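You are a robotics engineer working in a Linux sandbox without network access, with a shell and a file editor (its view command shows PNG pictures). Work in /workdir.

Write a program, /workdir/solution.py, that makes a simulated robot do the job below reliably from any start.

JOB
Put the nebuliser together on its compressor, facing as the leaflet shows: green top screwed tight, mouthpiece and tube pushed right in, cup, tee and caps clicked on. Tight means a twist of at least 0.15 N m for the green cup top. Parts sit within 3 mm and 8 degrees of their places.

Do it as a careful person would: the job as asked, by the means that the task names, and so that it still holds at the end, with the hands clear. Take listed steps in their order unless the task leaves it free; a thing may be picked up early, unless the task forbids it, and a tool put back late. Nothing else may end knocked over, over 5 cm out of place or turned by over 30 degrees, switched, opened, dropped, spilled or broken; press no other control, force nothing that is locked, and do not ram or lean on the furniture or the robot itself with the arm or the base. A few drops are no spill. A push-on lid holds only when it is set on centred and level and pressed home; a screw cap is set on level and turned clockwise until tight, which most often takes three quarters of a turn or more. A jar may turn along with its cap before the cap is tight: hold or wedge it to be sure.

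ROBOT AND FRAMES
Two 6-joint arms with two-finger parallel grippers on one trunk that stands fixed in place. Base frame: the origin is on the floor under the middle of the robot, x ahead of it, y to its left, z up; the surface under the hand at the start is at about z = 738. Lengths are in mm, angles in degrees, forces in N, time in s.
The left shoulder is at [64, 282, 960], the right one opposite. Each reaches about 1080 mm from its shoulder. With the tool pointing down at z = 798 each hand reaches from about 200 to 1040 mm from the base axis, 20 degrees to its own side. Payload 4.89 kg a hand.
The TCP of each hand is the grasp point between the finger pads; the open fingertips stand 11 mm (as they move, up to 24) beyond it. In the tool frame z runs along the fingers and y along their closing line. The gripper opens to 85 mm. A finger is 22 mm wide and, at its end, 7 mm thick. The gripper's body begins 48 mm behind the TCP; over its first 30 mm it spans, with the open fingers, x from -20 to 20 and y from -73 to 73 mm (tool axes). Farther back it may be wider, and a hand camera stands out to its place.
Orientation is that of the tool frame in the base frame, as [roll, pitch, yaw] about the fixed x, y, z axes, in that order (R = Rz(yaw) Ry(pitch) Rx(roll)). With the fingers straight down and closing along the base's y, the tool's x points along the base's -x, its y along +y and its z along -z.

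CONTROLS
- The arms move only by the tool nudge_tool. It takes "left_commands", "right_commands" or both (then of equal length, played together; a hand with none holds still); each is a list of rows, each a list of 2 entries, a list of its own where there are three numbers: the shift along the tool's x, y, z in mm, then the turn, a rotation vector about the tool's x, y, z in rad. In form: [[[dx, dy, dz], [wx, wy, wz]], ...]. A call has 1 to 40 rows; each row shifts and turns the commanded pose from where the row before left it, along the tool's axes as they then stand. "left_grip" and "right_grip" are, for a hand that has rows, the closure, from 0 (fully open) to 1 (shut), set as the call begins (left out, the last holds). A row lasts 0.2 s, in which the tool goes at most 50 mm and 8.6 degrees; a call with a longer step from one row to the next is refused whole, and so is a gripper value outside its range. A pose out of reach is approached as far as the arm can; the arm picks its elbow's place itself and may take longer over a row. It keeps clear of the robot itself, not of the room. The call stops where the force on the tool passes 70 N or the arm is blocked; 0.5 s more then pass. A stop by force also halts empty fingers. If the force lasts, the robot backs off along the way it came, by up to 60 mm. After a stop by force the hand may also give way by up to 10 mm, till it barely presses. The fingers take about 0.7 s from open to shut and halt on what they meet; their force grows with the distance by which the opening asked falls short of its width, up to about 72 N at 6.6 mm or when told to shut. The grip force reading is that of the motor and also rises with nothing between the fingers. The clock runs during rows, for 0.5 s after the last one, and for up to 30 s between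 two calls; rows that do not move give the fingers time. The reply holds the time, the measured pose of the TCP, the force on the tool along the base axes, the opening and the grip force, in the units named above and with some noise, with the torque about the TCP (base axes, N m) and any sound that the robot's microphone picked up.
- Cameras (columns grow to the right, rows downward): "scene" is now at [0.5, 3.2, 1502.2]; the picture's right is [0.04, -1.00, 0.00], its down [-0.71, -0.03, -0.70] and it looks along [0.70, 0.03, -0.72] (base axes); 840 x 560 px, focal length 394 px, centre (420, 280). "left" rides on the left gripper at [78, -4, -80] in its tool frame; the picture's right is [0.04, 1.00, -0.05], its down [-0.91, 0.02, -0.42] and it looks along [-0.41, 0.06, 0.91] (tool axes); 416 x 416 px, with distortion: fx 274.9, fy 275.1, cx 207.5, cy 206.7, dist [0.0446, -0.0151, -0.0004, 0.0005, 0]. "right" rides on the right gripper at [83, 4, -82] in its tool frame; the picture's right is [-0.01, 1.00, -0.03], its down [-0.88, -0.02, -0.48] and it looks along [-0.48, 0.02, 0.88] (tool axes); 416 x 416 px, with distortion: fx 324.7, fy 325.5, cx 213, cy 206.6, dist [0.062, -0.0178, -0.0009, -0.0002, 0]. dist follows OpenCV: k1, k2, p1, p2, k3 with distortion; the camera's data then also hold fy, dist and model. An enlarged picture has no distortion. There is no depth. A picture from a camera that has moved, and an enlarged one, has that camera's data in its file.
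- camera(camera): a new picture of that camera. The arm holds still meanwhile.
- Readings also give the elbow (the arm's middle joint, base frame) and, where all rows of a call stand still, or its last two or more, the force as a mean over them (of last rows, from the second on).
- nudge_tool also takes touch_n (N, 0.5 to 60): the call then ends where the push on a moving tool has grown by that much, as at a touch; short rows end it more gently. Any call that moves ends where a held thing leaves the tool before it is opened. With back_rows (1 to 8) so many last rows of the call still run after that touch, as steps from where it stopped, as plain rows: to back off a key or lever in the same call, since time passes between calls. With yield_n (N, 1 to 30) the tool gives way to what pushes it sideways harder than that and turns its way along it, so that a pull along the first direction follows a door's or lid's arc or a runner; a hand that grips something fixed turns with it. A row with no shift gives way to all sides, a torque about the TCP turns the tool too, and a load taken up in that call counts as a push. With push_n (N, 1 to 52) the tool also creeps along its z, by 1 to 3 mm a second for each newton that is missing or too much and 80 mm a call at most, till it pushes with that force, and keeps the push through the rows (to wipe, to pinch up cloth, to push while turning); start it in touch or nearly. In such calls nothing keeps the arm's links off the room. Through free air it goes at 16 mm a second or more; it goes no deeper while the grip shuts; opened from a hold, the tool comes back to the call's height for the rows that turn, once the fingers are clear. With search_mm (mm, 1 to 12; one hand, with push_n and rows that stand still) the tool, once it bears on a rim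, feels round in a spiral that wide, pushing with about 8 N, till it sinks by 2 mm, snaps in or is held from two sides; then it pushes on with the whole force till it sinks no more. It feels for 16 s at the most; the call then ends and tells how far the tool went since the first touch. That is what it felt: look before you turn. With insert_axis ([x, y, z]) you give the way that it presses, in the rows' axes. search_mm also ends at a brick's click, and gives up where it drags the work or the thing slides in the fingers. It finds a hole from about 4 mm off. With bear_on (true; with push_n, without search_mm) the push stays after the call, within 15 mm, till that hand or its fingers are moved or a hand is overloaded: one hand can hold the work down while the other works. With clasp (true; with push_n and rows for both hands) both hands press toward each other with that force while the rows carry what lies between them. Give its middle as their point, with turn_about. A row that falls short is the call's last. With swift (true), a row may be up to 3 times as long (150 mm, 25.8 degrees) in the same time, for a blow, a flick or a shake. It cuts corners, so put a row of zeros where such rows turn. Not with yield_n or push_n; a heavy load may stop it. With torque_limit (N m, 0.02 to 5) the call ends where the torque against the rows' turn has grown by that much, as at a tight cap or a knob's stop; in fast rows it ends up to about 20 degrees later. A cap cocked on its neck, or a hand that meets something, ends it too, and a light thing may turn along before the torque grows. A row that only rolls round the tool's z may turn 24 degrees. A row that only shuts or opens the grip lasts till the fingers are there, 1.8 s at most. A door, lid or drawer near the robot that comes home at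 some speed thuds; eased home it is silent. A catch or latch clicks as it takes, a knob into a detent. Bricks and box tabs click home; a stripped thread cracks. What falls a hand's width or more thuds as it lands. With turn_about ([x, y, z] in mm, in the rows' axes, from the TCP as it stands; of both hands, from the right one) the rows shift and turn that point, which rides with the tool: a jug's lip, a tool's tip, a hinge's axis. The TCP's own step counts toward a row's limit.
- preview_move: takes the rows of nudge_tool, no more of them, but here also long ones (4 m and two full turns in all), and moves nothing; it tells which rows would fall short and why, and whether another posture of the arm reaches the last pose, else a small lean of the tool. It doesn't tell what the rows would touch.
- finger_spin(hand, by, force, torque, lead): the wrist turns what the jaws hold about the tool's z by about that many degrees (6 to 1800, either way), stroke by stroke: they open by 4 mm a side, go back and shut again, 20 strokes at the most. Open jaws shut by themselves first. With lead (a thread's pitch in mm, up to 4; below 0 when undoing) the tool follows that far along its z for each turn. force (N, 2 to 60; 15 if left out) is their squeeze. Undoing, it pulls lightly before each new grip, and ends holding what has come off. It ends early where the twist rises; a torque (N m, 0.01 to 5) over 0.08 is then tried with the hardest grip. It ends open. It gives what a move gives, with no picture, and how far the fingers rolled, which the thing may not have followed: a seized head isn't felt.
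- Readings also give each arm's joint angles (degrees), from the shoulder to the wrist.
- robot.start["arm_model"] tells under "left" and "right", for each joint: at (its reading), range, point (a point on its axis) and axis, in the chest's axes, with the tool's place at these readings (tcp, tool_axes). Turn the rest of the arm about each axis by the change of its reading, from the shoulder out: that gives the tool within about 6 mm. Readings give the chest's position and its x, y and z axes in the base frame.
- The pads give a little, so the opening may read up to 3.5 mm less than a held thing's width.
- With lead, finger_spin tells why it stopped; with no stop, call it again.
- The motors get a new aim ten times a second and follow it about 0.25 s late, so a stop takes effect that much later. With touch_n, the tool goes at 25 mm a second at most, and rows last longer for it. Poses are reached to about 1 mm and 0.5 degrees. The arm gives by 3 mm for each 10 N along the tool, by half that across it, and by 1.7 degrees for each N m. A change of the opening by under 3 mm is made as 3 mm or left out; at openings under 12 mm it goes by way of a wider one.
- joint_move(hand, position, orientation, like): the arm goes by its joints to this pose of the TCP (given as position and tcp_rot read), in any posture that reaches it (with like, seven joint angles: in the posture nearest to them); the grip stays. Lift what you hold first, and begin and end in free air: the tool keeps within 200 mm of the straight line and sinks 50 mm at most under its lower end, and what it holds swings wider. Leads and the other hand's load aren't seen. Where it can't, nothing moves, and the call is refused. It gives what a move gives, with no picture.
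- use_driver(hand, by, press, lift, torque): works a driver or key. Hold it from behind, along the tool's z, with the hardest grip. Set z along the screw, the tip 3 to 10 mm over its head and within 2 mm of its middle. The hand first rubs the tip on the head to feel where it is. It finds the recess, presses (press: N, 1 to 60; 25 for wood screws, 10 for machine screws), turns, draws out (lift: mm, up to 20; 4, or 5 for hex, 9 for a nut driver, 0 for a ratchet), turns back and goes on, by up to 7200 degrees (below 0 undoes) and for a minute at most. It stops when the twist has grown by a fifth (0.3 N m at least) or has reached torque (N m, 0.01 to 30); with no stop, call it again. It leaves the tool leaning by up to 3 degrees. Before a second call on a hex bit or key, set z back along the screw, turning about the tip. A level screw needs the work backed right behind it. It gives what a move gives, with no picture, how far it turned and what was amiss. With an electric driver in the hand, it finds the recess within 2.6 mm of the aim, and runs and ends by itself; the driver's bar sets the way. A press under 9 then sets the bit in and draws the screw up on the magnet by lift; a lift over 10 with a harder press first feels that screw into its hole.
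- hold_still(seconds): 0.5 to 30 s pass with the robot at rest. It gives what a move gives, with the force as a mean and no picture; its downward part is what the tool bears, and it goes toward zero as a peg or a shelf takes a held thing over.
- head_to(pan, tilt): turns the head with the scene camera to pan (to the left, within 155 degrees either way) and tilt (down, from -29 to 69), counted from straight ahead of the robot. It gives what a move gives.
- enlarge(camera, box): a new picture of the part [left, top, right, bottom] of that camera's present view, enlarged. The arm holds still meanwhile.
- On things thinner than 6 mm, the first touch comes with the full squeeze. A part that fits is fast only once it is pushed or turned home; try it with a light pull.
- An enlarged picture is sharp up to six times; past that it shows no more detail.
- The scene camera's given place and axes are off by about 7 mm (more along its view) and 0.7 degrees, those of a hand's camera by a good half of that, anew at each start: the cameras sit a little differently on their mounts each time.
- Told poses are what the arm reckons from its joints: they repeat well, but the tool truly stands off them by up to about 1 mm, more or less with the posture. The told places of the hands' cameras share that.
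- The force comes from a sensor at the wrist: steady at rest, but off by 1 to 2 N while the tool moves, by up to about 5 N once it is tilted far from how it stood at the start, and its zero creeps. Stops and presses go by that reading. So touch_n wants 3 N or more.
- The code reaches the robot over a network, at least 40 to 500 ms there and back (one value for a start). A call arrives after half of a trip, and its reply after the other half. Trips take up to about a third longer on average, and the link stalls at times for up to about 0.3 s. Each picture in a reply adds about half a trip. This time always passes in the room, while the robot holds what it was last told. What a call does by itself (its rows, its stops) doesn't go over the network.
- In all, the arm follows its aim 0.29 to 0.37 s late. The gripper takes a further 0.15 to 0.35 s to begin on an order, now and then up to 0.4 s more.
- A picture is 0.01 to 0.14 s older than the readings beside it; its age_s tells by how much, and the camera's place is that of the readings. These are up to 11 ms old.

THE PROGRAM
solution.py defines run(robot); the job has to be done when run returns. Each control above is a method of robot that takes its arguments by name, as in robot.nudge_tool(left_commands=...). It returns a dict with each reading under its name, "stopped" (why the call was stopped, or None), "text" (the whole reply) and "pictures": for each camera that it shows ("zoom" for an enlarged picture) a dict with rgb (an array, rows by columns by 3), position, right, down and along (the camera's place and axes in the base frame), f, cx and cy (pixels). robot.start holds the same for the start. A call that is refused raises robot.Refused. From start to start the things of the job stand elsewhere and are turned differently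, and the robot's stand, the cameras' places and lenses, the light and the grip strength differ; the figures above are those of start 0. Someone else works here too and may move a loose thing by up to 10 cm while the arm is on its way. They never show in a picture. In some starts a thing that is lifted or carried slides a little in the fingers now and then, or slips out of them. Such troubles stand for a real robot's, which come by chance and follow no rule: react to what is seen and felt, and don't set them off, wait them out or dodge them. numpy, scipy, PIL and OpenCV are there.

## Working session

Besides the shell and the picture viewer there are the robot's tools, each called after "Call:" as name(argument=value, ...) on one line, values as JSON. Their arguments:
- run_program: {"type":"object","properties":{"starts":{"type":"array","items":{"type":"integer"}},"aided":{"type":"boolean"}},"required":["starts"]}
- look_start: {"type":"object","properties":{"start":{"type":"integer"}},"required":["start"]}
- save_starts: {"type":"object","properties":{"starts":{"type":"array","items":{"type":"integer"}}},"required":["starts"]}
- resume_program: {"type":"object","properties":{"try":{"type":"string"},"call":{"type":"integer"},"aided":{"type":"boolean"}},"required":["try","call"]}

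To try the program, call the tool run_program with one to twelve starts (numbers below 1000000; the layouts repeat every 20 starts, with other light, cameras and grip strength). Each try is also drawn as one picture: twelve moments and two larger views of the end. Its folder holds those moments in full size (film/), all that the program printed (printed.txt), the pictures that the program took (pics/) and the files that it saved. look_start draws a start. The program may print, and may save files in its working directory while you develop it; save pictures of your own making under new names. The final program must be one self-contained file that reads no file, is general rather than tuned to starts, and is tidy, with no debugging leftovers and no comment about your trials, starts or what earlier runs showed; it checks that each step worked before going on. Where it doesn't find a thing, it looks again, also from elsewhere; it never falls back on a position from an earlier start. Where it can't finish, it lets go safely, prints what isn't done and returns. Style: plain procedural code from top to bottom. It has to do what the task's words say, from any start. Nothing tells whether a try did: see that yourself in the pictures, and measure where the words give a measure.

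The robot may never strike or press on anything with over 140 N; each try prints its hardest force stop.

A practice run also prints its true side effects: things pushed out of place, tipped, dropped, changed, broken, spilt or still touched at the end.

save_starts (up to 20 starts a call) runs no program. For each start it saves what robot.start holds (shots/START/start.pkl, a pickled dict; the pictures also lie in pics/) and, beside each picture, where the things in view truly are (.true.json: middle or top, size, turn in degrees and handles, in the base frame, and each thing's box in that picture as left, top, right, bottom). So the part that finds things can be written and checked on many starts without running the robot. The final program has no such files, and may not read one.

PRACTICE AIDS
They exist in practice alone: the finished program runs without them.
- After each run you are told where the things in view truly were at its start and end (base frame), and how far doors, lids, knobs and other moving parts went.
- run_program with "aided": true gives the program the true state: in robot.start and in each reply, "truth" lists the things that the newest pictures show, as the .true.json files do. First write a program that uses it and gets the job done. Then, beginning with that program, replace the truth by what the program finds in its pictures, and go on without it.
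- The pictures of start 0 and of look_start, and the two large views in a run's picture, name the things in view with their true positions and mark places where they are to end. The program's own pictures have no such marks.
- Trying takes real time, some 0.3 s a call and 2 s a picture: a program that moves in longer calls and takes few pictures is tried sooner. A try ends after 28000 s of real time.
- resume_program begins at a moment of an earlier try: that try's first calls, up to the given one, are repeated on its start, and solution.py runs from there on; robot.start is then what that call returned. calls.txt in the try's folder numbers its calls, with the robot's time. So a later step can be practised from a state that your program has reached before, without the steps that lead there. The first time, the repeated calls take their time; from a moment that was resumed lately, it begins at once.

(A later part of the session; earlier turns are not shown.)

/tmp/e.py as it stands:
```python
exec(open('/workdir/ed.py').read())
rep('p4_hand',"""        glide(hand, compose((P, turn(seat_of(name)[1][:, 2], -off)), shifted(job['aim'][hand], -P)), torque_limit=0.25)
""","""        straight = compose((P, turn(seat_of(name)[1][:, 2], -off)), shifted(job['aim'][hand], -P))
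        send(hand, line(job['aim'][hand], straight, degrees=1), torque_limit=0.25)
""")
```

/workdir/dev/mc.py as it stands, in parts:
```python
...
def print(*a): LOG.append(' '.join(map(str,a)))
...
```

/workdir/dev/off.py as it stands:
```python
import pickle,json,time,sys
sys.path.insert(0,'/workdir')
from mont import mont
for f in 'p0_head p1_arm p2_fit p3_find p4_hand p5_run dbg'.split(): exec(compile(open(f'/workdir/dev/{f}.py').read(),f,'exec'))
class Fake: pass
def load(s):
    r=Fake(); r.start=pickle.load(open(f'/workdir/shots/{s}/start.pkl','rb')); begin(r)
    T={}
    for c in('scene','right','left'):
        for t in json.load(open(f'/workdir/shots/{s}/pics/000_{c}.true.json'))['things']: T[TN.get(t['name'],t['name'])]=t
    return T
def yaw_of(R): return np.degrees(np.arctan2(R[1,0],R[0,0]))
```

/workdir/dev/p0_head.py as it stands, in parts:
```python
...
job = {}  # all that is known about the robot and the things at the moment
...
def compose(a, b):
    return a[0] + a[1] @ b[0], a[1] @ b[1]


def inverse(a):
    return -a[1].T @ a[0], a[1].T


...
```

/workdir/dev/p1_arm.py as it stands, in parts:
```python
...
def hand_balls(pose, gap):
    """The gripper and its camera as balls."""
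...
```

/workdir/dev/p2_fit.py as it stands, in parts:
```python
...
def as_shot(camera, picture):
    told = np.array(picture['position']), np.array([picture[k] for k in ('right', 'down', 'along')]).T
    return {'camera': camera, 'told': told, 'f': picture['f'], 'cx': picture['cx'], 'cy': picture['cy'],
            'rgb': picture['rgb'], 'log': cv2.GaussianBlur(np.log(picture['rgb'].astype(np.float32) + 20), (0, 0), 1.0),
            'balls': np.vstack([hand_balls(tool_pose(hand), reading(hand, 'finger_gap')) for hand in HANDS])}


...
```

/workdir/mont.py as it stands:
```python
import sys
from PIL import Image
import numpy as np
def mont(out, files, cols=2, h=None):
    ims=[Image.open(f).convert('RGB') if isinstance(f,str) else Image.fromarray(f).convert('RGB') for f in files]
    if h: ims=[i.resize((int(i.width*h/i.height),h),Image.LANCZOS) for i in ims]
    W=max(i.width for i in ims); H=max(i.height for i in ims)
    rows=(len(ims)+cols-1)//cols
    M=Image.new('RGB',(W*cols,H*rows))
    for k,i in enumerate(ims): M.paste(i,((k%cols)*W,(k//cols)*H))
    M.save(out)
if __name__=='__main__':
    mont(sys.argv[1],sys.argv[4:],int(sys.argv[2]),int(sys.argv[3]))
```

View /tmp/m.png

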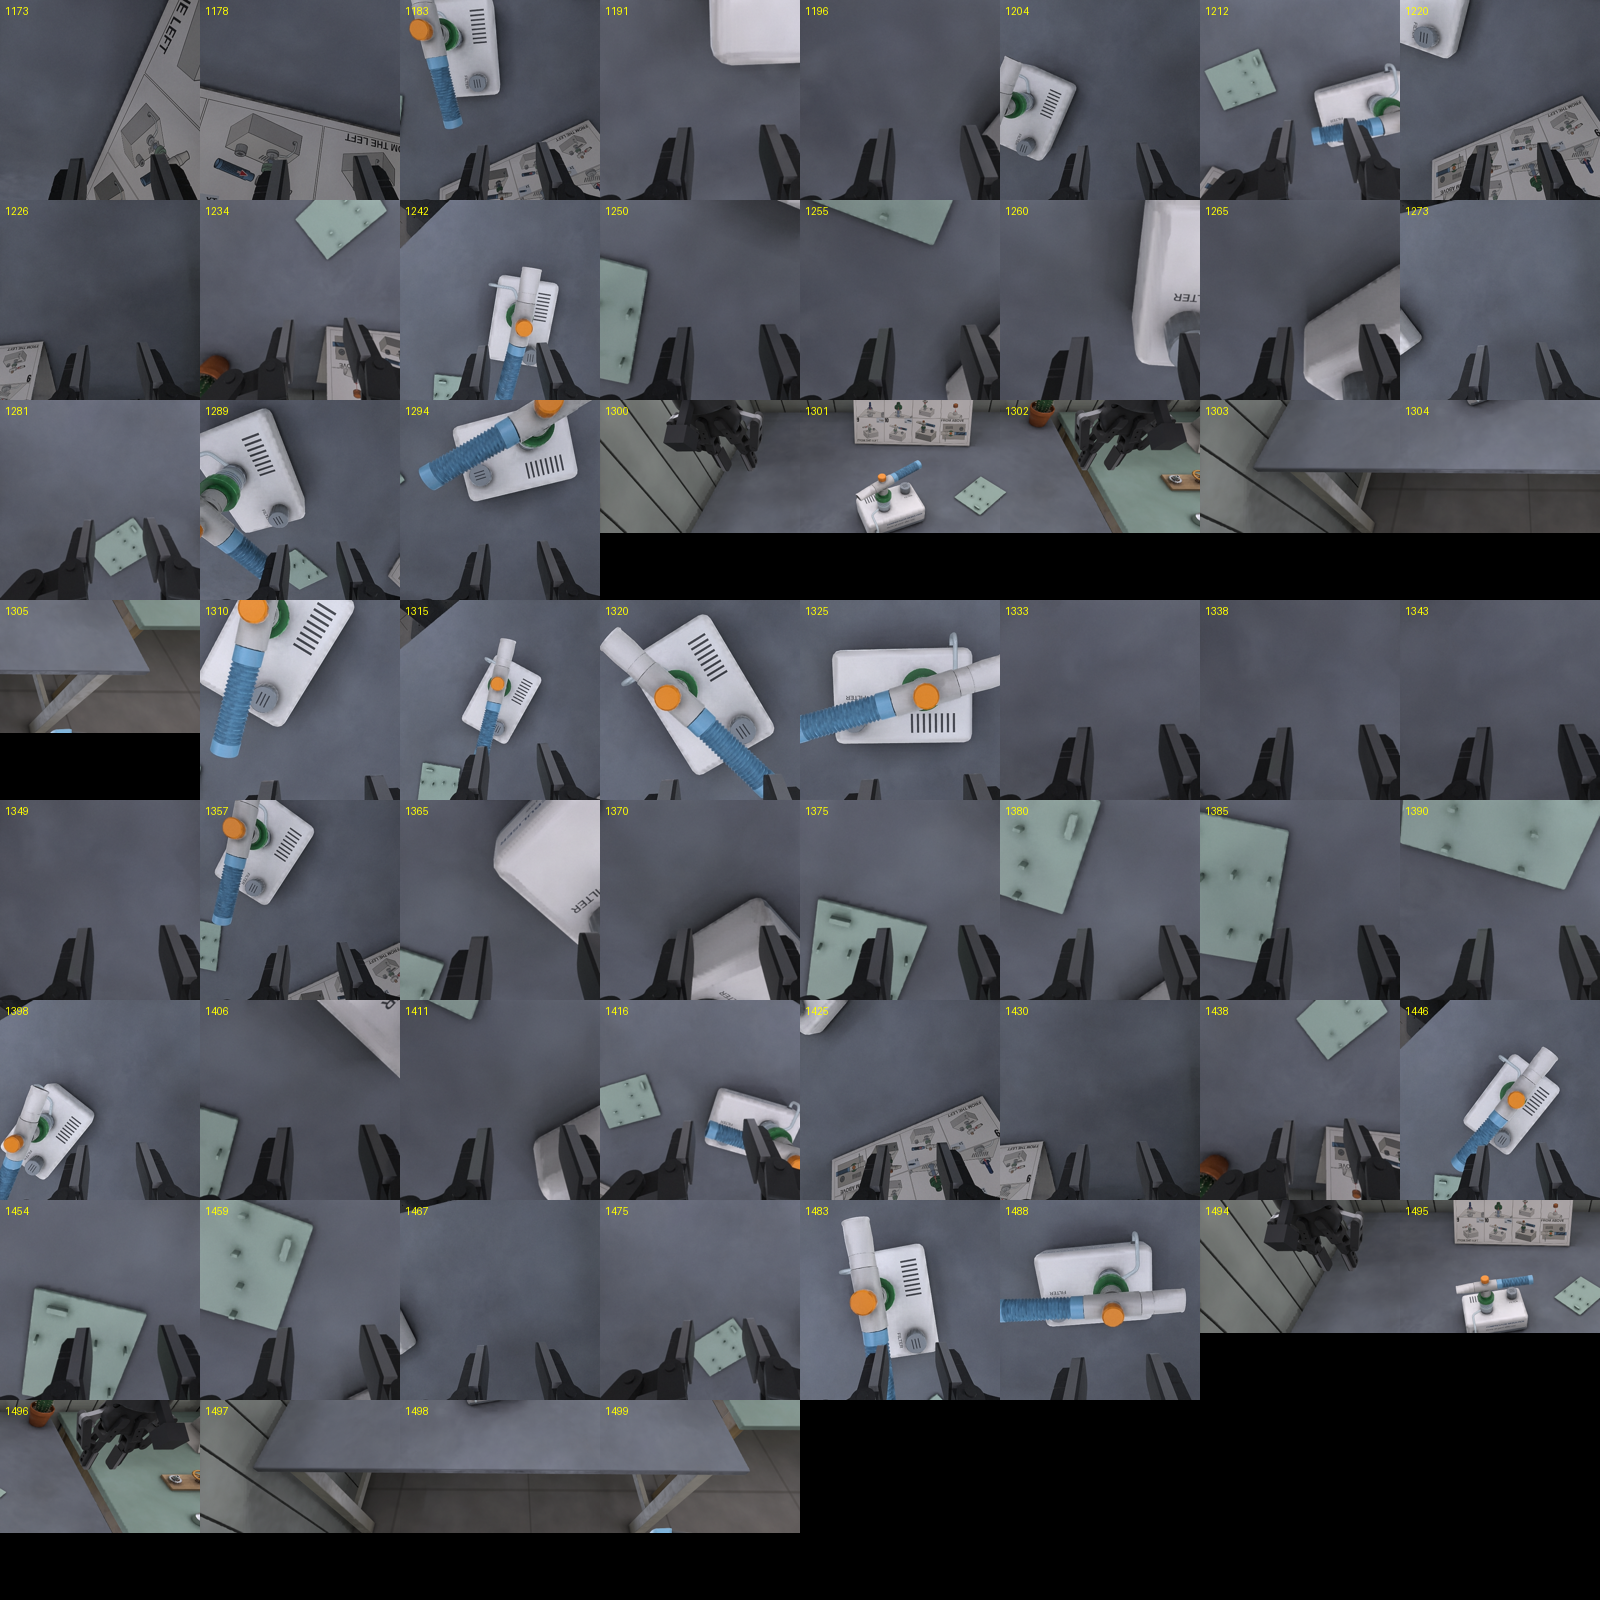

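```bash
cd /workdir && cat dev/p2_fit.py; cat dev/dbg.py; cat b.sh; cat dev/e29.py; cat ed.py
```

```text
# ---------------------------------------------------------------- pictures, and fitting shapes to their edges

def lathe(section, axes=np.eye(3), at=(0, 0, 0), flat=([0], [1])):
    """A solid turned from a section, with a map of which (radius, height) lie inside it."""
    section = np.array(section, float)
    filled = cv2.fillPoly(np.zeros((150, 800), np.uint8), [np.round((section + [35, 0]) * 5).astype(np.int32)], 1)
    return {'section': np.vstack([section, section[:1]]), 'axes': axes, 'at': np.array(at, float), 'flat': flat,
            'inside': cv2.erode(filled, np.ones((3, 3))) > 0}


def surface(body, t, a):
    """Points of a turned solid, t corners along its section and at the angle a round it."""
    z, r = (np.interp(t % (len(column) - 1), np.arange(len(column)), column) + 0 * a for column in body['section'].T)
    return np.stack([r * np.cos(a), r * np.sin(a) * np.interp(z, *body['flat']), z], -1) @ body['axes'].T + body['at']


def surface_frame(body, t, a):
    """Points, directions round and along the section, and normals."""
    X = surface(body, t, a)
    around, along = unit(surface(body, t, a + 1e-3) - X), unit(surface(body, t + 1e-3, a) - X)
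    return X, around, along, unit(np.cross(around, along))


def local_seat(name):
    """Where a part belongs in the compressor's frame, at scale 1."""
    place = UP * SEATS[name][0] + (SOCKET_AT if name in ('filter', 'cover') else 0)
    if name in SIDEWAYS:
        return place + EX * SIDEWAYS[name] * 13.6, tool_axes(EX * SIDEWAYS[name], UP)
    return place, np.eye(3)


def frame_lines(middle, half):
    """Points and directions along the sides of a level rectangle."""
    return [[middle + along * t + across * half * side, along] for along, across in ((EX, EY), (EY, EX))
            for side in (1, -1) for t in np.arange(0.8 - along @ half, along @ half - 0.5, 2)]


def bodies_of(name):
    if name == 'compressor':
        return [lathe(SPIGOT), lathe(SOCKET, at=SOCKET_AT)]
    if name == 'rack':
        peg = [(3, 0), (3, 3), (RACK_HEIGHT, 3), (RACK_HEIGHT, 0)]
        return [lathe(peg, at=(x, y, 0), flat=([0], [0.6])) for x, y in RACK_PEGS]
    if name == 'tee':
        return [lathe(SECTIONS[name]), lathe(TEE_PEG), lathe(TEE_PIPE, np.eye(3)[:, [1, 2, 0]], UP * TEE_PIPE_HEIGHT)]
    return [lathe(SECTIONS[name], flat=BILL) if name == 'mouthpiece' else lathe(SECTIONS[name])]


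def marks_of(name):
    """Points and directions of the lines that a thing shows besides the edges of its solids."""
    if name == 'cup':
        return [[turn(UP, a) @ [19.5, 0, z], turn(UP, a) @ EY] for z in CUP_MARKS for a in range(0, 360, 8)]
    return [point for frame in FRAMES.get(name, []) for point in frame_lines(*np.array(frame))]


def make_shape(name, parts=()):
    """The solids of a thing and of the parts seated on it, with their rims, sides and marks sampled."""
    bodies, lines = bodies_of(name), marks_of(name)
    for part in parts:
        P, R = local_seat(part)
        bodies += [dict(body, at=P + R @ body['at'], axes=R @ body['axes']) for body in bodies_of(part)]
        lines += [[P + R @ point, R @ along] for point, along in marks_of(part)]
    rims, sides = [], []
    for body in bodies:
        section = body['section']
        for i, (z, r) in enumerate(section[:-1]):
            a = np.linspace(0, 2 * np.pi, int(5 * r), endpoint=False)
            rims.append(np.stack([*surface_frame(body, i, a)[:2], surface_frame(body, i - 0.02, a)[3],
                                  surface_frame(body, i + 0.02, a)[3]], 1))
            n = int(abs(section[i + 1, 0] - z) / 1.25)
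            if n > 1 and r > 0:
                X, _, along, normal = surface_frame(body, i + (np.arange(n)[:, None] + 0.5) / n,
                                                    np.linspace(0, 2 * np.pi, 49))
                sides.append(np.stack([X, along, normal], 2))
    return {'bodies': bodies, 'rims': np.vstack(rims), 'sides': np.vstack(sides),
            'lines': np.array(lines, float).reshape(-1, 2, 3)}


def in_sight(shape, X, eye):
    """Which points the shape's solids leave in sight from eye."""
    way = 0.6 + np.arange(0, 2 if len(shape['bodies']) > 3 else 1, 1 / 35) ** 1.5 * 60
    rays = X[:, None] + unit(eye - X)[:, None] * way[:, None]
    seen = np.ones(len(X), bool)
    for body in shape['bodies']:
        q = (rays[seen] - body['at']) @ body['axes']
        r = np.hypot(q[..., 0], q[..., 1] / np.interp(q[..., 2], *body['flat']))
        rows, columns = np.minimum(r * 5 + 0.5, 149).astype(int), np.clip(q[..., 2] * 5 + 175.5, 0, 799).astype(int)
        seen[seen.copy()] = ~body['inside'][rows, columns].any(1)
    return seen


def outline(shape, eye):
    """The edge points seen from eye, their directions and weights, in the shape's own frame."""
    X, T, before, after = shape['rims'].transpose(1, 0, 2)
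    front = [((eye - X) * normal).sum(1) > 0 for normal in (before, after)]
    weight = np.where(front[0] != front[1], 1, 0.35 * (front[0] & ((before * after).sum(1) < 0.85)))
    sides = shape['sides']
    facing = ((eye - sides[:, :, 0]) * sides[:, :, 2]).sum(2)
    i, j = np.nonzero(facing[:, 1:] * facing[:, :-1] < 0)
    share = (facing[i, j] / (facing[i, j] - facing[i, j + 1]))[:, None, None]
    more = np.vstack([(sides[i, j] * (1 - share) + sides[i, j + 1] * share)[:, :2], shape['lines']])
    X, T = np.vstack([X[weight > 0], more[:, 0]]), np.vstack([T[weight > 0], more[:, 1]])
    weight = np.r_[weight[weight > 0], np.ones(len(more))]
    seen = in_sight(shape, X, eye)
    return X[seen], T[seen], weight[seen]


def camera_pose(shot):
    """Where the camera stood, with its mounting error taken out."""
    error = job['camera error'][shot['camera']]
    return compose(shot['told'], (error[:3], rotation(error[3:])))


def project(shot, points):
    C, A = camera_pose(shot)
    q = (points - C) @ A
    return q[..., :2] / np.maximum(q[..., 2:], 1) * shot['f'] + [shot['cx'] - 0.5, shot['cy'] - 0.5]


def behind(eye, balls, points):
    """Which points the balls hide from eye."""
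    to_balls = balls[:, :3] - eye
    depth = unit(points - eye) @ to_balls.T
    return ((depth > 0) & (depth < norm(points - eye)[..., None] + balls[:, 3])
            & (norm(to_balls) ** 2 - depth ** 2 < (balls[:, 3] + 0.3) ** 2) & (norm(to_balls) > 60)).any(-1)


def as_shot(camera, picture):
    told = np.array(picture['position']), np.array([picture[k] for k in ('right', 'down', 'along')]).T
    return {'camera': camera, 'told': told, 'f': picture['f'], 'cx': picture['cx'], 'cy': picture['cy'],
            'rgb': picture['rgb'], 'log': cv2.GaussianBlur(np.log(picture['rgb'].astype(np.float32) + 20), (0, 0), 1.0),
            'balls': np.vstack([hand_balls(tool_pose(hand), reading(hand, 'finger_gap')) for hand in HANDS])}


def close_up(hand, point, width):
    """An enlarged picture from a hand's camera, about width mm wide at point."""
    stay(hand, 1)
    lens = dict(job['lens'][hand], told=compose(tool_pose(hand), job['mount'][hand]))
    side = lens['rgb'].shape[0]
    half = min(lens['f'] * width / 2 / norm(point - lens['told'][0]), side / 2 - 1)
    u, v = np.clip(project(lens, point), half, side - half)
    box = [float(edge) for edge in (u - half, v - half, u + half, v + half)]
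    shot = as_shot(hand, call('enlarge', camera=hand, box=box)['pictures']['zoom'])
    return dict(shot, balls=np.vstack([shot['balls'], whole_arm(OTHER[hand])]))


def sample(image, pixels):
    pixels = pixels.astype(np.float32)
    return cv2.remap(image, pixels[..., 0], pixels[..., 1], cv2.INTER_LINEAR, borderMode=cv2.BORDER_REPLICATE)


def nearest_edges(shot, pixels, normals, spread):
    """For each pixel, the way along its normal to the edges near it, and how sure that is."""
    step = max(0.5, spread / 6)
    along = np.arange(-18, 19) * step
    grid = pixels[:, None] + normals[:, None] * along[:, None]
    reach = normals[:, None] * max(0.6 * step, 0.9)
    rise = norm(sample(shot['log'], grid + reach) - sample(shot['log'], grid - reach))
    a, b, c = rise[:, :-2], rise[:, 1:-1], rise[:, 2:]
    offset = along[1:-1] + step * np.clip(0.5 * (a - c) / (a - 2 * b + c - 1e-9), -0.5, 0.5)
    weight = ((b > a) & (b >= c) & (b > 0.04)) * b ** 2 / (b ** 2 + 0.12 ** 2) * np.exp(-0.5 * (offset / spread) ** 2)
    total = weight.sum(1)
    return (weight * offset).sum(1) / (total + 1e-9), total / (total + 0.15)


def edge_terms(name, pose, shot, spread):
    """Edge points of a thing, which way and how far (mm) the picture wants each moved, sureness and weight."""
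    P, R = pose
    C, A = camera_pose(shot)
    X, T, weight = outline(job['shapes'][name], (C - P) @ R / job['scale'])
    if any(held and held[0] == name for held in job['held'].values()):
        X = X * SQUEEZED.get(name, 1)
    X, T = X @ R.T * job['scale'] + P, T @ R.T
    pixels = project(shot, X)
    weight = weight * ((pixels > 3) & (pixels < np.array(shot['rgb'].shape[1::-1]) - 4)).all(1)
    weight = weight * ~behind(C, shot['balls'], X)
    if name in SEATS and P[2] > job['table'] + 60:
        Q, B = job['poses']['compressor']
        weight = weight * in_sight(job['shapes']['built'], (X - Q) @ B / job['scale'], (C - Q) @ B / job['scale'])
    across = np.cross(X - C, T)
    across /= norm(across @ A[:, :2])[:, None] + 1e-9
    per_mm = shot['f'] / np.maximum((X - C) @ A[:, 2], 1)
    offset, sure = nearest_edges(shot, pixels, across @ A[:, :2], max(spread * np.median(per_mm), 0.8))
    return X, across, offset / per_mm, sure, weight


def fit(name, pose, shots, spreads=(3, 2) + FINE, firm=np.full(6, 0.01), axes=np.eye(3)):
    """Move a pose till the thing's edges lie on the pictures'; also gives the share of them that was found.

    firm tells how hard the given pose is kept, along and about the columns of axes.
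    """
    P, R = pose
    hub = UP * size_of(name)[0] / 2 if name in SECTIONS else np.zeros(3)
    frame = np.kron(np.eye(2), axes)
    keep = frame @ np.diag(np.asarray(firm) * [1, 1, 1, 400, 400, 400]) @ frame.T
    for spread in spreads:
        X, across, offset, sure, weight = map(np.concatenate, zip(*[edge_terms(name, (P, R), shot, spread)
                                                                    for shot in shots]))
        centre = P + R @ hub
        J = np.c_[across, np.cross(X - centre, across)]
        back = np.r_[pose[0] + pose[1] @ hub - centre, rotvec(pose[1] @ R.T)]
        damping = np.diag([0.5, 0.5, 0.5, 100, 100, 100])
        move = np.linalg.solve(J.T @ (J * (sure * weight)[:, None]) + keep + damping,
                               J.T @ (sure * weight * offset) * 1.2 + keep @ back)
        R = rotation(move[3:]) @ R
        P = centre + move[:3] - R @ hub
    return (P, R), (sure * weight).sum() / (weight.sum() + 5)


def viewpoint(hand, point, yaw, lean, distance):
    """The tool pose from which the hand's camera has point in its middle."""
    R = pointing_down(yaw, lean)
    place, axes = job['mount'][hand]
    return point - R @ (axes[:, 2] * distance + place), R


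def heading_to(hand, point):
    d = point - job['arm'][hand]['base']
    return np.degrees(np.arctan2(d[1], d[0]))


def look_from(hand, point, width, yaw, lean, distance, unlike=()):
    """A close-up of point from the clear place nearest to the one asked for, and away from those of other pictures.

    yaw counts from the arm's heading.
    """
    changes = product(range(-125, 126, 25), (0, 10, 20, 35, -15), (0, 60, 130, 200))
    for more_yaw, more_lean, farther in sorted(changes, key=lambda change: np.abs(change) @ [2, 4, 1]):
        pose = viewpoint(hand, point, heading_to(hand, point) + yaw + more_yaw, min(lean + more_lean, 40),
                         distance + farther)
        eye = compose(pose, job['mount'][hand])[0]
        if (all(angle(eye - point, shot['told'][0] - point) > 20 for shot in unlike)
                and not behind(eye, whole_arm(OTHER[hand]), point)
                and clearance(hand, pose, loaded=True) > 20 and route(hand, pose)):
            travel(hand, pose)
            return close_up(hand, point, width)
    raise Setback(f'the {hand} camera gets no view')


def calibrate(shots, spreads):
    """Fit the compressor's place, the kit's scale and the hand cameras' mounting errors to pictures of its top."""
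    keep = np.r_[np.zeros(5), [1, 1, 1, 1e5, 1e5, 1e5] * 2]
    for spread in spreads:
        P, R = job['poses']['compressor']
        errors = np.r_[np.zeros(5), job['camera error']['left'], job['camera error']['right']]
        H, g, found = np.diag(keep + 1e-3), -keep * errors, []
        for shot in shots:
            X, across, offset, sure, weight = edge_terms('compressor', (P, R), shot, spread)
            C, A = camera_pose(shot)
            J = np.zeros((len(X), 17))
            J[:, :5] = np.c_[across, np.cross(X - P, across)[:, 2], ((X - P) * across).sum(1)]
            first = 5 + 6 * HANDS.index(shot['camera'])
            J[:, first:first + 6] = -np.c_[across @ A, np.cross(X - C, across) @ A]
            H += J.T @ (J * (sure * weight)[:, None])
            g += J.T @ (sure * weight * offset)
            found.append((sure * weight).sum() / (weight.sum() + 5))
        move = np.linalg.solve(H, g)
        job['poses']['compressor'] = P + move[:3], rotation(UP * move[3]) @ R
        job['scale'] *= 1 + move[4]
        job['camera error']['left'] = job['camera error']['left'] + move[5:11]
        job['camera error']['right'] = job['camera error']['right'] + move[11:]
    return min(found)


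# ---- development only
import sys, pickle, time as _time
np.set_printoptions(precision=2,suppress=True,linewidth=170)
TN={'felt filter':'filter','blue jet baffle':'baffle','filter cover':'cover','orange valve cap':'cap','nebuliser cup':'cup','green cup top':'top','white tee piece':'tee','mouthpiece':'mouthpiece','ribbed tube':'tube','nebuliser compressor':'compressor'}
STD=('stops so far','left_','right_','time_s','chest','head pan','left joints','right joints')
def extra(r): return ' | '.join(l for l in r['text'].split('\n') if not l.startswith(STD))
def rep(tag,hand,r):
    print(tag,reading(hand,'position'),'F',reading(hand,'wrist_force'),'T',reading(hand,'wrist_torque'),'gap',reading(hand,'finger_gap'),reading(hand,'finger_force'),'::',extra(r))
def dump(fn):
    pickle.dump({k:v for k,v in job.items() if k not in('robot','shapes')},open(fn,'wb'))

_send=send
def send(hand,poses,**o):
    r=_send(hand,poses,**o)
    d=tool_pose(hand)[0]-poses[-1][0]
    if not o and norm(d)>4 and len(poses)>3 and sys._getframe(1).f_code.co_name=='travel': print('OFF',hand,len(poses),d,np.degrees(rotvec(tool_pose(hand)[1]@poses[-1][1].T)),r[hand+'_joint angles'],extra(r))
    return r
def resume(robot,fn):
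    import sys; sys.stdout=open('log.txt','w',buffering=1)
    job.update(pickle.load(open(fn,'rb'))); job['robot']=robot; job['clicks due']=0
    job['shapes'] = {name: make_shape(name) for name in [*SECTIONS, 'compressor']}; job['shapes']['built']=make_shape('compressor',job['done'])
    call('hold_still',seconds=.5); job['aim']={h:tool_pose(h) for h in HANDS}

SAVED=[]
def slim(s): return {k:(np.clip(v,0,255).astype('u1') if k=='rgb' else v) for k,v in s.items() if k!='log'}
def fat(s): return dict(s,log=cv2.GaussianBlur(np.log(s['rgb'].astype(np.float32) + 20), (0, 0), 1.0))
def tilt_yaw(R): return round(angle(R[:,2],UP)),round(np.degrees(np.arctan2(R[1,0],R[0,0])))
def wrap(fn,after):
    f=globals()[fn]
    def g(*a,**k):
        t=_time.process_time(); r=f(*a,**k)
        try: after(r,_time.process_time()-t,*a,**k)
        except Exception as e: print('DBG',fn,repr(e))
        return r
    globals()[fn]=g
def _rec(r,t,name,shots,point,reach):
    print('   rec',name,shots[0]['camera'],len(shots),point.round(),'->',middle_of(name,r[0]).round(1),tilt_yaw(r[0][1]),'%.2f col %.2f %.1fs'%(r[1],colour_share(name,r[0],shots),t))
    if len(shots)>1: SAVED.append(('rec',name,[slim(s) for s in shots],point,reach,r))
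wrap('recognise',_rec)
wrap('overview',lambda r,t:SAVED.append(('scene',slim(r))))
wrap('wide_view',lambda r,t,p:SAVED.append(('wide',slim(r))))
def _cal(r,t,shots,sp): print('cal %.2f %.1fs'%(r,t),'%.4f'%job['scale'],job['poses']['compressor'][0],*[job['camera error'][h]*[1,1,1,57,57,57] for h in HANDS]); SAVED.append(('cal',[slim(s) for s in shots]))
wrap('calibrate',_cal)

def _sv(tag,shots): SAVED.append((tag,job['readings']['time_s'],[slim(s) for s in shots]))
def _rel(name,pose):
    P,R=compose(inverse(seat_of(name)),pose); return '%s ax %s yaw %.1f'%(P.round(1),np.degrees(R[:2,2]).round(1),(np.degrees(np.arctan2(R[1,0],R[0,0]))+90)%180-90)
def _fit(r,t,name,pose,shots,*a,**k):
    import sys; f=sys._getframe(2); who=f.f_code.co_name
    if who[0]=='<' and f.f_back: who=f.f_back.f_code.co_name
    if who in('recognise','<module>'): return
    h=shots[0]['camera']; A=tool_pose(h)[1] if name in SEATS and h!='scene' else np.eye(3)
    print('   fit',who,name,'d',((r[0][0]-pose[0])@A).round(1),np.degrees(rotvec(r[0][1]@pose[1].T)@A).round(1),'%.2f'%r[1],_rel(name,r[0]) if who=='inspect' else '')
    SAVED.append(('fit',who,name,pose,r,[slim(s) for s in shots],job['readings']['time_s'],list(job['done']),job['poses']['compressor'],A))
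wrap('fit',_fit)
NC=[0]; TR={}
def truths():
    if 'compressor' not in TR: return ''
    c=TR['compressor']
    return 'comp %s %s '%(c['centre'],c.get('yaw'))+' '.join('%s:%s'%(n,(TR[n].get('yaw',0)-c.get('yaw',0))%360) for n in job['done'] if n in TR and n in('cover','cup','top','tee','mouthpiece'))
def _call(r,t,c,**k):
    NC[0]+=1
    for x in r.get('truth') or []: TR[TN.get(x['name'],x['name'])]=x
    if c=='nudge_tool' and extra(r).strip(): print('   !',NC[0],extra(r)[:200])
wrap('call',_call)
def _plan(r,t,name,goals,seating):
    if sys._getframe(3).f_code.co_name=='plan_fetching' and sys._getframe(2).f_code.co_name!='plan_fetching': return
    if not r: return print('  plan',name,seating,'none %.1fs'%t)
    h,g,wd,goal=r; ih=compose(inverse(job['poses'][name]),backed(g,-tip_reach(wd)))
    print('  plan',NC[0],name,'seat' if seating else 'transfer',h,'lean %.0f>%.0f'%(lean_of(g[1]),lean_of(goal[1]@ih[1])),'tip',ih[0].round(1),'room %.1f'%room_for(h,name,g,wd+10))
wrap('plan',_plan)
wrap('close_on',lambda r,t,h,n,g,w,*a:print('  grip',n,'%.1f'%(reading(h,'finger_gap')-w),reading(h,'finger_force')))
wrap('advance',lambda r,t,h,g,way,most,b:print('  adv',NC[0],most,'short %.1f F %.1f aside %.1f'%(r,-felt(h)@way,norm(np.cross(felt(h),way)))))
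wrap('roll',lambda r,t,h,d,s,**k:print('    roll',d,'T %.2f z %.1f'%(twist(h),tool_pose(h)[0][2]-way_home(h)[0][0][2] if job['held'][h] else 0),felt(h).round(1)))
wrap('brace',lambda r,t,h,p:print('  brace',h,tool_pose(h)[1][:,2]@job['poses']['compressor'][1],felt(h)))
wrap('hold_against',lambda r,t:[print('      push',((seat_of(n)[0]-compose(tool_pose(OTHER[h]),ih)[0])@seat_of(n)[1]).round(1),(felt(OTHER[h])@seat_of(n)[1]).round(),'brace',((tool_pose(h)[0]-p)@seat_of(n)[1]).round(1),(felt(h)@seat_of(n)[1]).round()) for h,p in job['bracing'].items() for n,ih in [job['held'][OTHER[h]]]])
wrap('put_on',lambda r,t,n:(print('DONE',n,NC[0],job['readings']['time_s'],truths()),dump(f'job_{n}.pkl')))
_run=run
def run(robot):
    import sys; sys.stdout=open('log.txt','w',buffering=1)
    try: _run(robot)
    finally:
        job['saved']=SAVED; dump('job.pkl')
        sys.__stdout__.write(''.join(l for l in open('log.txt') if l.split(':')[0] in SEATS or l.startswith(('Not','The','last'))))
cd /workdir; cat dev/p[0-9]_*.py dev/dbg.py $(for e in "$@"; do echo dev/$e.py; done) > solution.py

def run(robot):
    resume(robot, '/workdir/runs/047_start915/job_mouthpiece.pkl')
    job['done'].pop()
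    wrap('send', lambda r, t, h, p, **o: 'torque_limit' in o and print('   T', reading(h, 'wrist_torque') - job['tare'][h][1], felt(h)))
    inspect('mouthpiece')
    square_up('mouthpiece')
    job['done'].append('mouthpiece')
    retighten()
    for hand in HANDS:
        rest(hand)
def rep(p,*pairs):
    p='/workdir/dev/'+p+'.py'; s=open(p).read()
    for a,b in zip(pairs[::2],pairs[1::2]):
        assert s.count(a)==1,(s.count(a),a); s=s.replace(a,b)
    open(p,'w').write(s)
def fn(p,name,new):
    import re
    p='/workdir/dev/'+p+'.py'; s=open(p).read(); a=s.index('\ndef '+name+'(')+1
    m=re.search(r'\n\n\n(?=\S|$)',s[a:]); b=a+m.end() if m else len(s)
    open(p,'w').write(s[:a]+(new.strip('\n')+'\n\n\n' if new else '')+s[b:])
```

```bash
cd /workdir && cat dev/v1.py; cat runs/049_start509/pics/1114_zoom.json; ls /tmp/*.py | head -40; cat dev/p0_head.py
```

```text
exec(open('/workdir/dev/off.py').read())
def draw(name,pose,shot,col=(255,0,0),im=None,k=1):
    im=cv2.resize(shot['rgb'].astype('u1'),None,fx=k,fy=k) if im is None else im
    X,a,o,s,w=edge_terms(name,pose,shot,0.5)
    for p,ww in zip(project(shot,X),w):
        if ww>0: cv2.circle(im,tuple(np.round((p+.5)*k-.5).astype(int)),0,col,-1)
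    return im
def ctx(e):
    job['done']=e[7]; job['poses']['compressor']=e[8]; job['shapes']['compressor']=job['shapes']['built']=make_shape('compressor',job['done'])
def get(run,s):
    load(s%20); job.update(pickle.load(open(f'/workdir/runs/{run:03d}_start{s}/job.pkl','rb'))); return job['saved']
{"position": [620.3, 44.7, 1053.5], "right": [0.3862, 0.9222, -0.0199], "down": [0.7266, -0.2909, 0.6225], "along": [0.5683, -0.2549, -0.7824], "f": 400.5, "cx": 210.6, "cy": 207.6, "age_s": 0.036}/tmp/c.py
/tmp/c1.py
/tmp/c2.py
/tmp/c3.py
/tmp/e.py
/tmp/e50.py
/tmp/e51.py
/tmp/e52.py
/tmp/e53.py
/tmp/f1.py
/tmp/f2.py
/tmp/final.py
/tmp/l1.py
/tmp/l2.py
/tmp/l3.py
/tmp/m.py
/tmp/m600.py
/tmp/o.py
/tmp/s1.py
/tmp/sol032.py
/tmp/t.py
/tmp/t10.py
/tmp/t11.py
/tmp/t12.py
/tmp/t2.py
/tmp/t3.py
/tmp/t4.py
/tmp/t5.py
/tmp/t6.py
/tmp/t7.py
/tmp/t8.py
/tmp/t9.py
/tmp/v1.py
/tmp/v2.py
/tmp/v3.py
/tmp/v30.py
/tmp/v31.py
/tmp/v32.py
/tmp/v33.py
/tmp/v34.py
"""Put the nebuliser together on its compressor, in the leaflet's order.

The head's camera finds the things roughly, and the hands' cameras measure them by fitting their shapes to edges.
Each part is then turned the right way up, put on by feel and looked at; a step that fails is tried again after
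a new look round. run, at the end of the file, holds the order of the work.

Lengths are in mm and angles in degrees. A pose is a pair (position, rotation matrix).
"""
from contextlib import suppress
from itertools import product

import cv2
import numpy as np
from scipy import ndimage
from scipy.spatial.transform import Rotation

HANDS = ('left', 'right')
SIDE = {'left': 1, 'right': -1}
OTHER = {'left': 'right', 'right': 'left'}
EX, EY, UP = np.eye(3)
FULL_GAP = 85.2

# The steps in order. For each part: the height of its seat over the compressor's top, how far it slides on,
# and how much of that way may be left when a light push is stopped.
SEATS = {'filter': (0, 9.4, 2.5), 'cover': (0, 20.4, 3.5), 'cup': (8.4, 11.4, 3.5), 'baffle': (25.6, 31.4, 2.5),
         'top': (48.2, 22, 6), 'tee': (69, 17.1, 3.5), 'cap': (119.7, 8.8, 3.5),
         'mouthpiece': (100.6, 17.5, 12), 'tube': (100.6, 17.5, 12)}
SIDEWAYS = {'mouthpiece': -1, 'tube': 1}  # which way they point along the compressor
CLICKING = ('cover', 'cup', 'tee', 'cap')
FACING = ('cover', 'tee', 'mouthpiece')  # the others may sit turned any way
ROLLING = ('cover', 'mouthpiece')  # those of them that can roll between the fingers
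TIGHT = 0.45  # N m
FIRM = 57  # N, the hardest push for a click or a fit
CHANCES = 3  # how often a grip may fail before it is given up

# How a part may be held: closing line (None for any across its axis), width, and the ends of the line to cover.
HOLDS = {'filter': [(None, 17.6, UP, UP * 19.3)], 'cover': [(None, 32.2, UP * 3, UP * 23)],
         'cup': [(None, 39, UP * 12.4, UP * 44)], 'baffle': [(None, 13.2, UP * 20, UP * 42.7)],
         'top': [(None, 46.6, UP * 0, UP * 12.9)], 'cap': [(None, 22.4, UP * 0, UP * 12.6)],
         'tee': [(EY, 28.6, UP * 3, UP * 25), (EX, 62.2, UP * 19, UP * 44), (UP, 58.3, [-7, 0, 29], [7, 0, 29])],
         'mouthpiece': [(EX, 27.4, UP * 22, UP * 54), (None, 26.4, UP * 18, UP * 29)],
         'tube': [(None, 26, UP * 24, UP * 84)]}
SUNK = {'filter': 9.4, 'baffle': 31.4}  # how much of a seated part the fingers can't get at

# Sections (height, radius) of the round parts at scale 1, from the end that goes on first.
SECTIONS = {
    'filter': [(0, 0), (0, 7.7), (1.1, 8.8), (19.3, 8.8), (20.4, 7.7), (20.4, 0)],
    'cover': [(0, 13.2), (0, 16.1), (23.2, 16.1), (24.2, 15.1), (24.2, 0), (21, 0), (21, 13.2)],
    'cup': [(0, 5.5), (0, 16.4), (12.4, 16.4), (12.4, 19.5), (48.6, 19.5), (48.6, 16.6), (16.2, 16.6),
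            (16.2, 3.9), (37.4, 3.9), (37.4, 0), (12, 0), (12, 5.5)],
    'baffle': [(0, 4.4), (0, 11.6), (2.2, 11.6), (2.2, 7.15), (22.6, 7.15), (22.6, 6.6), (42.7, 6.6),
               (44.6, 4.7), (44.6, 0), (22, 0), (22, 4.4)],
    'top': [(0, 20), (0, 23.3), (12.9, 23.3), (12.9, 15.4), (20.7, 15.4), (20.7, 10.7), (37.2, 10.7),
            (37.9, 10), (37.9, 8.2), (9.5, 8.2), (9.5, 20)],
    'tee': [(0, 13), (0, 14.4), (17.6, 14.4), (17.6, 13.6), (24, 13.4), (24, 0), (17, 0), (17, 11), (2, 11)],
    'cap': [(0, 8.3), (0, 11.2), (11.3, 11.2), (12.6, 9.9), (12.6, 0), (9, 0), (9, 8.3)],
    'mouthpiece': [(0, 8.6), (0, 9.9), (0.8, 10.7), (17.6, 10.7), (17.6, 13.2), (29.5, 13.2), (48, 14.2),
                   (66.3, 13.6), (66.3, 11.9), (29.5, 8.6)],
    'tube': [(0, 8.8), (0, 9.9), (0.8, 10.7), (17.4, 10.7), (17.4, 13.2), (31.1, 13.2), (31.1, 12.9),
             (105, 12.9), (105, 13.2), (116.8, 13.2), (116.8, 11.5)],
}
TEE_PEG = [(41, 0), (41, 10.7), (49.5, 10.7), (49.5, 7.8), (57.3, 7.8), (58.3, 6.8), (58.3, 0)]
TEE_PIPE = [(-31.1, 13), (-31.1, 14.15), (31.1, 14.15), (31.1, 13), (29, 11), (-29, 11)]
TEE_PIPE_HEIGHT = 31.6
PIPE_WIDTH = 28.3
SQUEEZED = {'filter': (0.9, 0.9, 1)}  # how soft parts shrink in the fingers
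CUP_MARKS = (21.3, 26.3, 31.3)
BILL = ([29.5, 48, 66.3], [1, 0.62, 0.45])  # how the mouthpiece flattens along its length

# The compressor's origin is on its top under the air spigot, with x toward the filter's end.
SPIGOT = [(0, 0), (0, 18.4), (7.8, 18.4), (7.8, 4.7), (18.8, 4.7), (19.8, 3.7), (19.8, 0)]
SOCKET = [(0, 9.2), (0, 12.5), (9.4, 12.5), (9.4, 10.4), (8.2, 9.2)]
SOCKET_AT = np.array([84.75, 39.0, 0])
CASE_MIDDLE = np.array([26.0, 13.0, -35.0])
CASE_HALF = np.array([92.6, 63.4, 35.0])
RACK_HALF = np.array([73.0, 53.5, 1.5])
RACK_PEGS = [(-29.5, 46), (-29.5, 14.5), (34.5, 46), (34.5, 14.5), (-20.3, -13.5), (-20.3, -44.5)]
RACK_HEIGHT = 16.6
RACK_BAR = (np.array([-58.5, -29, 6]), np.array([3.2, 10, 6]))

# Level rectangles (middle, half size) that show as edges: vents, slots, and the rack's plate and bar.
FRAMES = {'compressor': [((-42.5 + 7.8 * i, 48.75, 0), (1.4, 12.65, 0)) for i in range(8)],
          'cover': [((0, y, 24.2), (7.9, 0.8, 0)) for y in (-4.9, 0, 4.9)],
          'rack': [(UP * 2 * RACK_HALF, RACK_HALF), (RACK_BAR[0] + UP * RACK_BAR[1], RACK_BAR[1])]}

# Colours against the table's, as logarithms: brightness, red over green, blue over green.
COLOURS = {'cap': (0.1, 0.45, -0.53), 'top': (-0.43, -0.45, -0.34), 'baffle': (-0.43, -0.33, 0.35),
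           'tube': (0.05, -0.22, 0.19), 'filter': (0.2, 0.06, -0.25), 'tee': (0.55, 0.05, -0.055),
           'mouthpiece': (0.58, 0.05, -0.055), 'cup': (0.45, -0.02, -0.015), 'cover': (0.15, 0.01, 0),
           'rack': (0.4, -0.1, -0.13)}
# How far each part may be tipped about its x axis when it lies loose, and how far some may then be rolled.
RESTING = {'filter': (0, 90), 'cover': (0, 90, 180), 'cup': (0, 90, 180), 'baffle': (0, 97, 180),
           'top': (0, 90, 117, 180), 'tee': (0, 91, 101, 180), 'cap': (0, 90, 180),
           'mouthpiece': (0, 78, 90, 101, 110), 'tube': (0, 82, 90, 98, 180)}
ROLLED = {'tee': (90,), 'mouthpiece': (45, 90, 135)}

LEVEL = [0.01, 0.01, 1e4, 1e4, 1e4, 0.01]  # for fits in which a thing may only slide and turn on its level
PINCHED = [0.1, 1, 30, 3, 3, 1]  # likewise, in the tool's axes, for a thing that the fingers have just closed on
SLID = [0.1, 30, 0.3, 30, 2, 30]  # and for one that has slid between them
SEATED = [30, 30, 0.01, 30, 30, 0.01]  # and, in its own axes, for one that is on its seat
FINE = (1.5, 1, 0.7, 0.5, 0.35)  # how far from its edges a fit looks, round by round
COARSE = (6, 6, 5, 4, 3, 2) + FINE
CELL = 2.0
GRID = np.stack(np.meshgrid(np.arange(200, 1302, CELL), np.arange(-900, 900, CELL), 0, indexing='ij'), -1)[:, :, 0]

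job = {}  # all that is known about the robot and the things at the moment


class Setback(Exception):
    """A step didn't work as meant."""


# ---------------------------------------------------------------- geometry

def norm(v):
    return np.linalg.norm(v, axis=-1)


def unit(v):
    return v / (norm(v)[..., None] + 1e-12)


def rotation(vector):
    return Rotation.from_rotvec(vector).as_matrix()


def turn(axis, degrees):
    return rotation(np.asarray(axis) * np.radians(degrees))


def rotvec(R):
    return Rotation.from_matrix(R).as_rotvec()


def angle(a, b):
    return np.degrees(np.arctan2(norm(np.cross(a, b)), np.dot(a, b)))


def swing(a, b):
    """The shortest rotation that takes direction a to direction b."""
    axis = np.cross(a, b)
    return turn(unit(axis if norm(axis) > 1e-6 else np.cross(a, [0.6, 0.8, 0])), angle(a, b))


def compose(a, b):
    return a[0] + a[1] @ b[0], a[1] @ b[1]


def inverse(a):
    return -a[1].T @ a[0], a[1].T


def shifted(pose, by):
    return pose[0] + by, pose[1]


def apart(a, b):
    """How far two poses are from each other, with a degree counting as a mm."""
    return norm(a[0] - b[0]) + np.degrees(norm(rotvec(a[1].T @ b[1])))


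def tool_axes(along, closing):
    z = unit(along)
    y = unit(closing - z * (closing @ z))
    return np.array([np.cross(y, z), y, z]).T


def pointing_down(yaw=0.0, lean=0.0):
    """Fingers down, then leant to point forward, then turned about the vertical."""
    return turn(UP, yaw) @ turn(EY, -lean) @ np.diag([-1.0, 1, -1])


def block(middle, axes, half, radius=0.0):
    """A box, with its edges along z rounded outward by radius."""
    return np.asarray(middle, float), axes, np.asarray(half, float), radius


def grown(solids, by):
    return [(middle, axes, half + by, radius) for middle, axes, half, radius in solids]


def block_distance(solid, points):
    middle, axes, half, radius = solid
    q = np.abs((points - middle) @ axes) - half
    side = norm(np.maximum(q[..., :2], 0)) + np.minimum(q[..., :2].max(-1), 0) - radius
    return np.hypot(np.maximum(side, 0), np.maximum(q[..., 2], 0)) + np.minimum(np.maximum(side, q[..., 2]), 0)
```

Call:
save_starts(starts=[509])

```text
shots/509: start.pkl, pics/000_scene.true.json, pics/000_right.true.json, pics/000_left.true.json
```

```bash
cd /workdir && cat dev/off.py; cat > dev/v2.py <<'E'
# offline replay of a run without the logger: rebuild the job from its pictures
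exec(open('/workdir/dev/v1.py').read())
import json, glob, os
from PIL import Image
def pic(folder, n, hand, gap=40):
    d = json.load(open(f'{folder}/pics/{n:03d}_zoom.json'))
    d['rgb'] = np.array(Image.open(f'{folder}/pics/{n:03d}_zoom.png').convert('RGB'))
    s = as_shot(hand, d)
    s['tool'] = compose(s['told'], inverse(job['mount'][hand]))
    s['balls'] = hand_balls(s['tool'], gap)
    return s
E
cat > /tmp/w1.py <<'E'
exec(open('/workdir/dev/v2.py').read())
load(509)
F='/workdir/runs/049_start509'
print(json.load(open('/workdir/shots/509/pics/000_scene.true.json')))
E
python3 /tmp/w1.py | cut -c1-2500
```

```text
import pickle,json,time,sys
sys.path.insert(0,'/workdir')
from mont import mont
for f in 'p0_head p1_arm p2_fit p3_find p4_hand p5_run dbg'.split(): exec(compile(open(f'/workdir/dev/{f}.py').read(),f,'exec'))
class Fake: pass
def load(s):
    r=Fake(); r.start=pickle.load(open(f'/workdir/shots/{s}/start.pkl','rb')); begin(r)
    T={}
    for c in('scene','right','left'):
        for t in json.load(open(f'/workdir/shots/{s}/pics/000_{c}.true.json'))['things']: T[TN.get(t['name'],t['name'])]=t
    return T
def yaw_of(R): return np.degrees(np.arctan2(R[1,0],R[0,0]))
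{'time_s': 0.0, 'things': [{'name': 'nebuliser compressor', 'centre': [690.0, 18.0, 785.0], 'size': [177.0, 141.0, 87.0], 'yaw': -23.0, 'tilt': 0, 'foot_top_z': [742.0, 828.0], 'box': [448, 245, 520, 314]}, {'name': 'felt filter', 'centre': [903.0, -115.0, 751.0], 'size': [17.0, 17.0, 20.0], 'yaw': 179.0, 'tilt': 0, 'foot_top_z': [742.0, 761.0], 'box': [537, 238, 544, 246]}, {'name': 'blue jet baffle', 'centre': [800.0, 219.0, 763.0], 'size': [22.0, 22.0, 43.0], 'yaw': 82.0, 'tilt': 0, 'foot_top_z': [742.0, 784.0], 'box': [420, 237, 427, 252]}, {'name': 'mouthpiece', 'centre': [628.0, -194.0, 754.0], 'size': [63.0, 27.0, 25.0], 'yaw': 54.0, 'tilt': 11, 'foot_top_z': [735.0, 772.0], 'box': [556, 307, 581, 331]}, {'name': 'ribbed tube', 'centre': [773.0, -306.0, 758.0], 'size': [112.0, 25.0, 25.0], 'yaw': -8.0, 'tilt': 4, 'foot_top_z': [741.0, 774.0], 'box': [606, 267, 618, 300]}, {'name': 'filter cover', 'centre': [553.0, 113.0, 753.0], 'size': [31.0, 31.0, 23.0], 'yaw': -172.0, 'tilt': 0, 'foot_top_z': [742.0, 765.0], 'box': [435, 310, 447, 325]}, {'name': 'nebuliser cup', 'centre': [585.0, 278.0, 760.0], 'size': [37.0, 37.0, 47.0], 'yaw': -175.0, 'tilt': 90, 'foot_top_z': [742.0, 779.0], 'box': [374, 283, 391, 305]}, {'name': 'green cup top', 'centre': [813.0, -151.0, 760.0], 'size': [45.0, 45.0, 36.0], 'yaw': 110.0, 'tilt': 0, 'foot_top_z': [742.0, 778.0], 'box': [543, 256, 560, 273]}, {'name': 'white tee piece', 'centre': [687.0, 158.0, 755.0], 'size': [60.0, 28.0, 56.0], 'yaw': 171.0, 'tilt': 101, 'foot_top_z': [737.0, 774.0], 'box': [425, 265, 447, 287]}, {'name': 'orange valve cap', 'centre': [656.0, 271.0, 748.0], 'size': [21.0, 21.0, 12.0], 'yaw': -73.0, 'tilt': 0, 'foot_top_z': [742.0, 754.0], 'box': [389, 275, 397, 283]}, {'name': 'drying rack', 'centre': [700.0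, -256.0, 750.0], 'size': [140.0, 102.0, 16.0], 'yaw': -46.0, 'tilt': 0, 'foot_top_z': [742.0, 758.0], 'box': [558, 281, 626, 329]}]}
```

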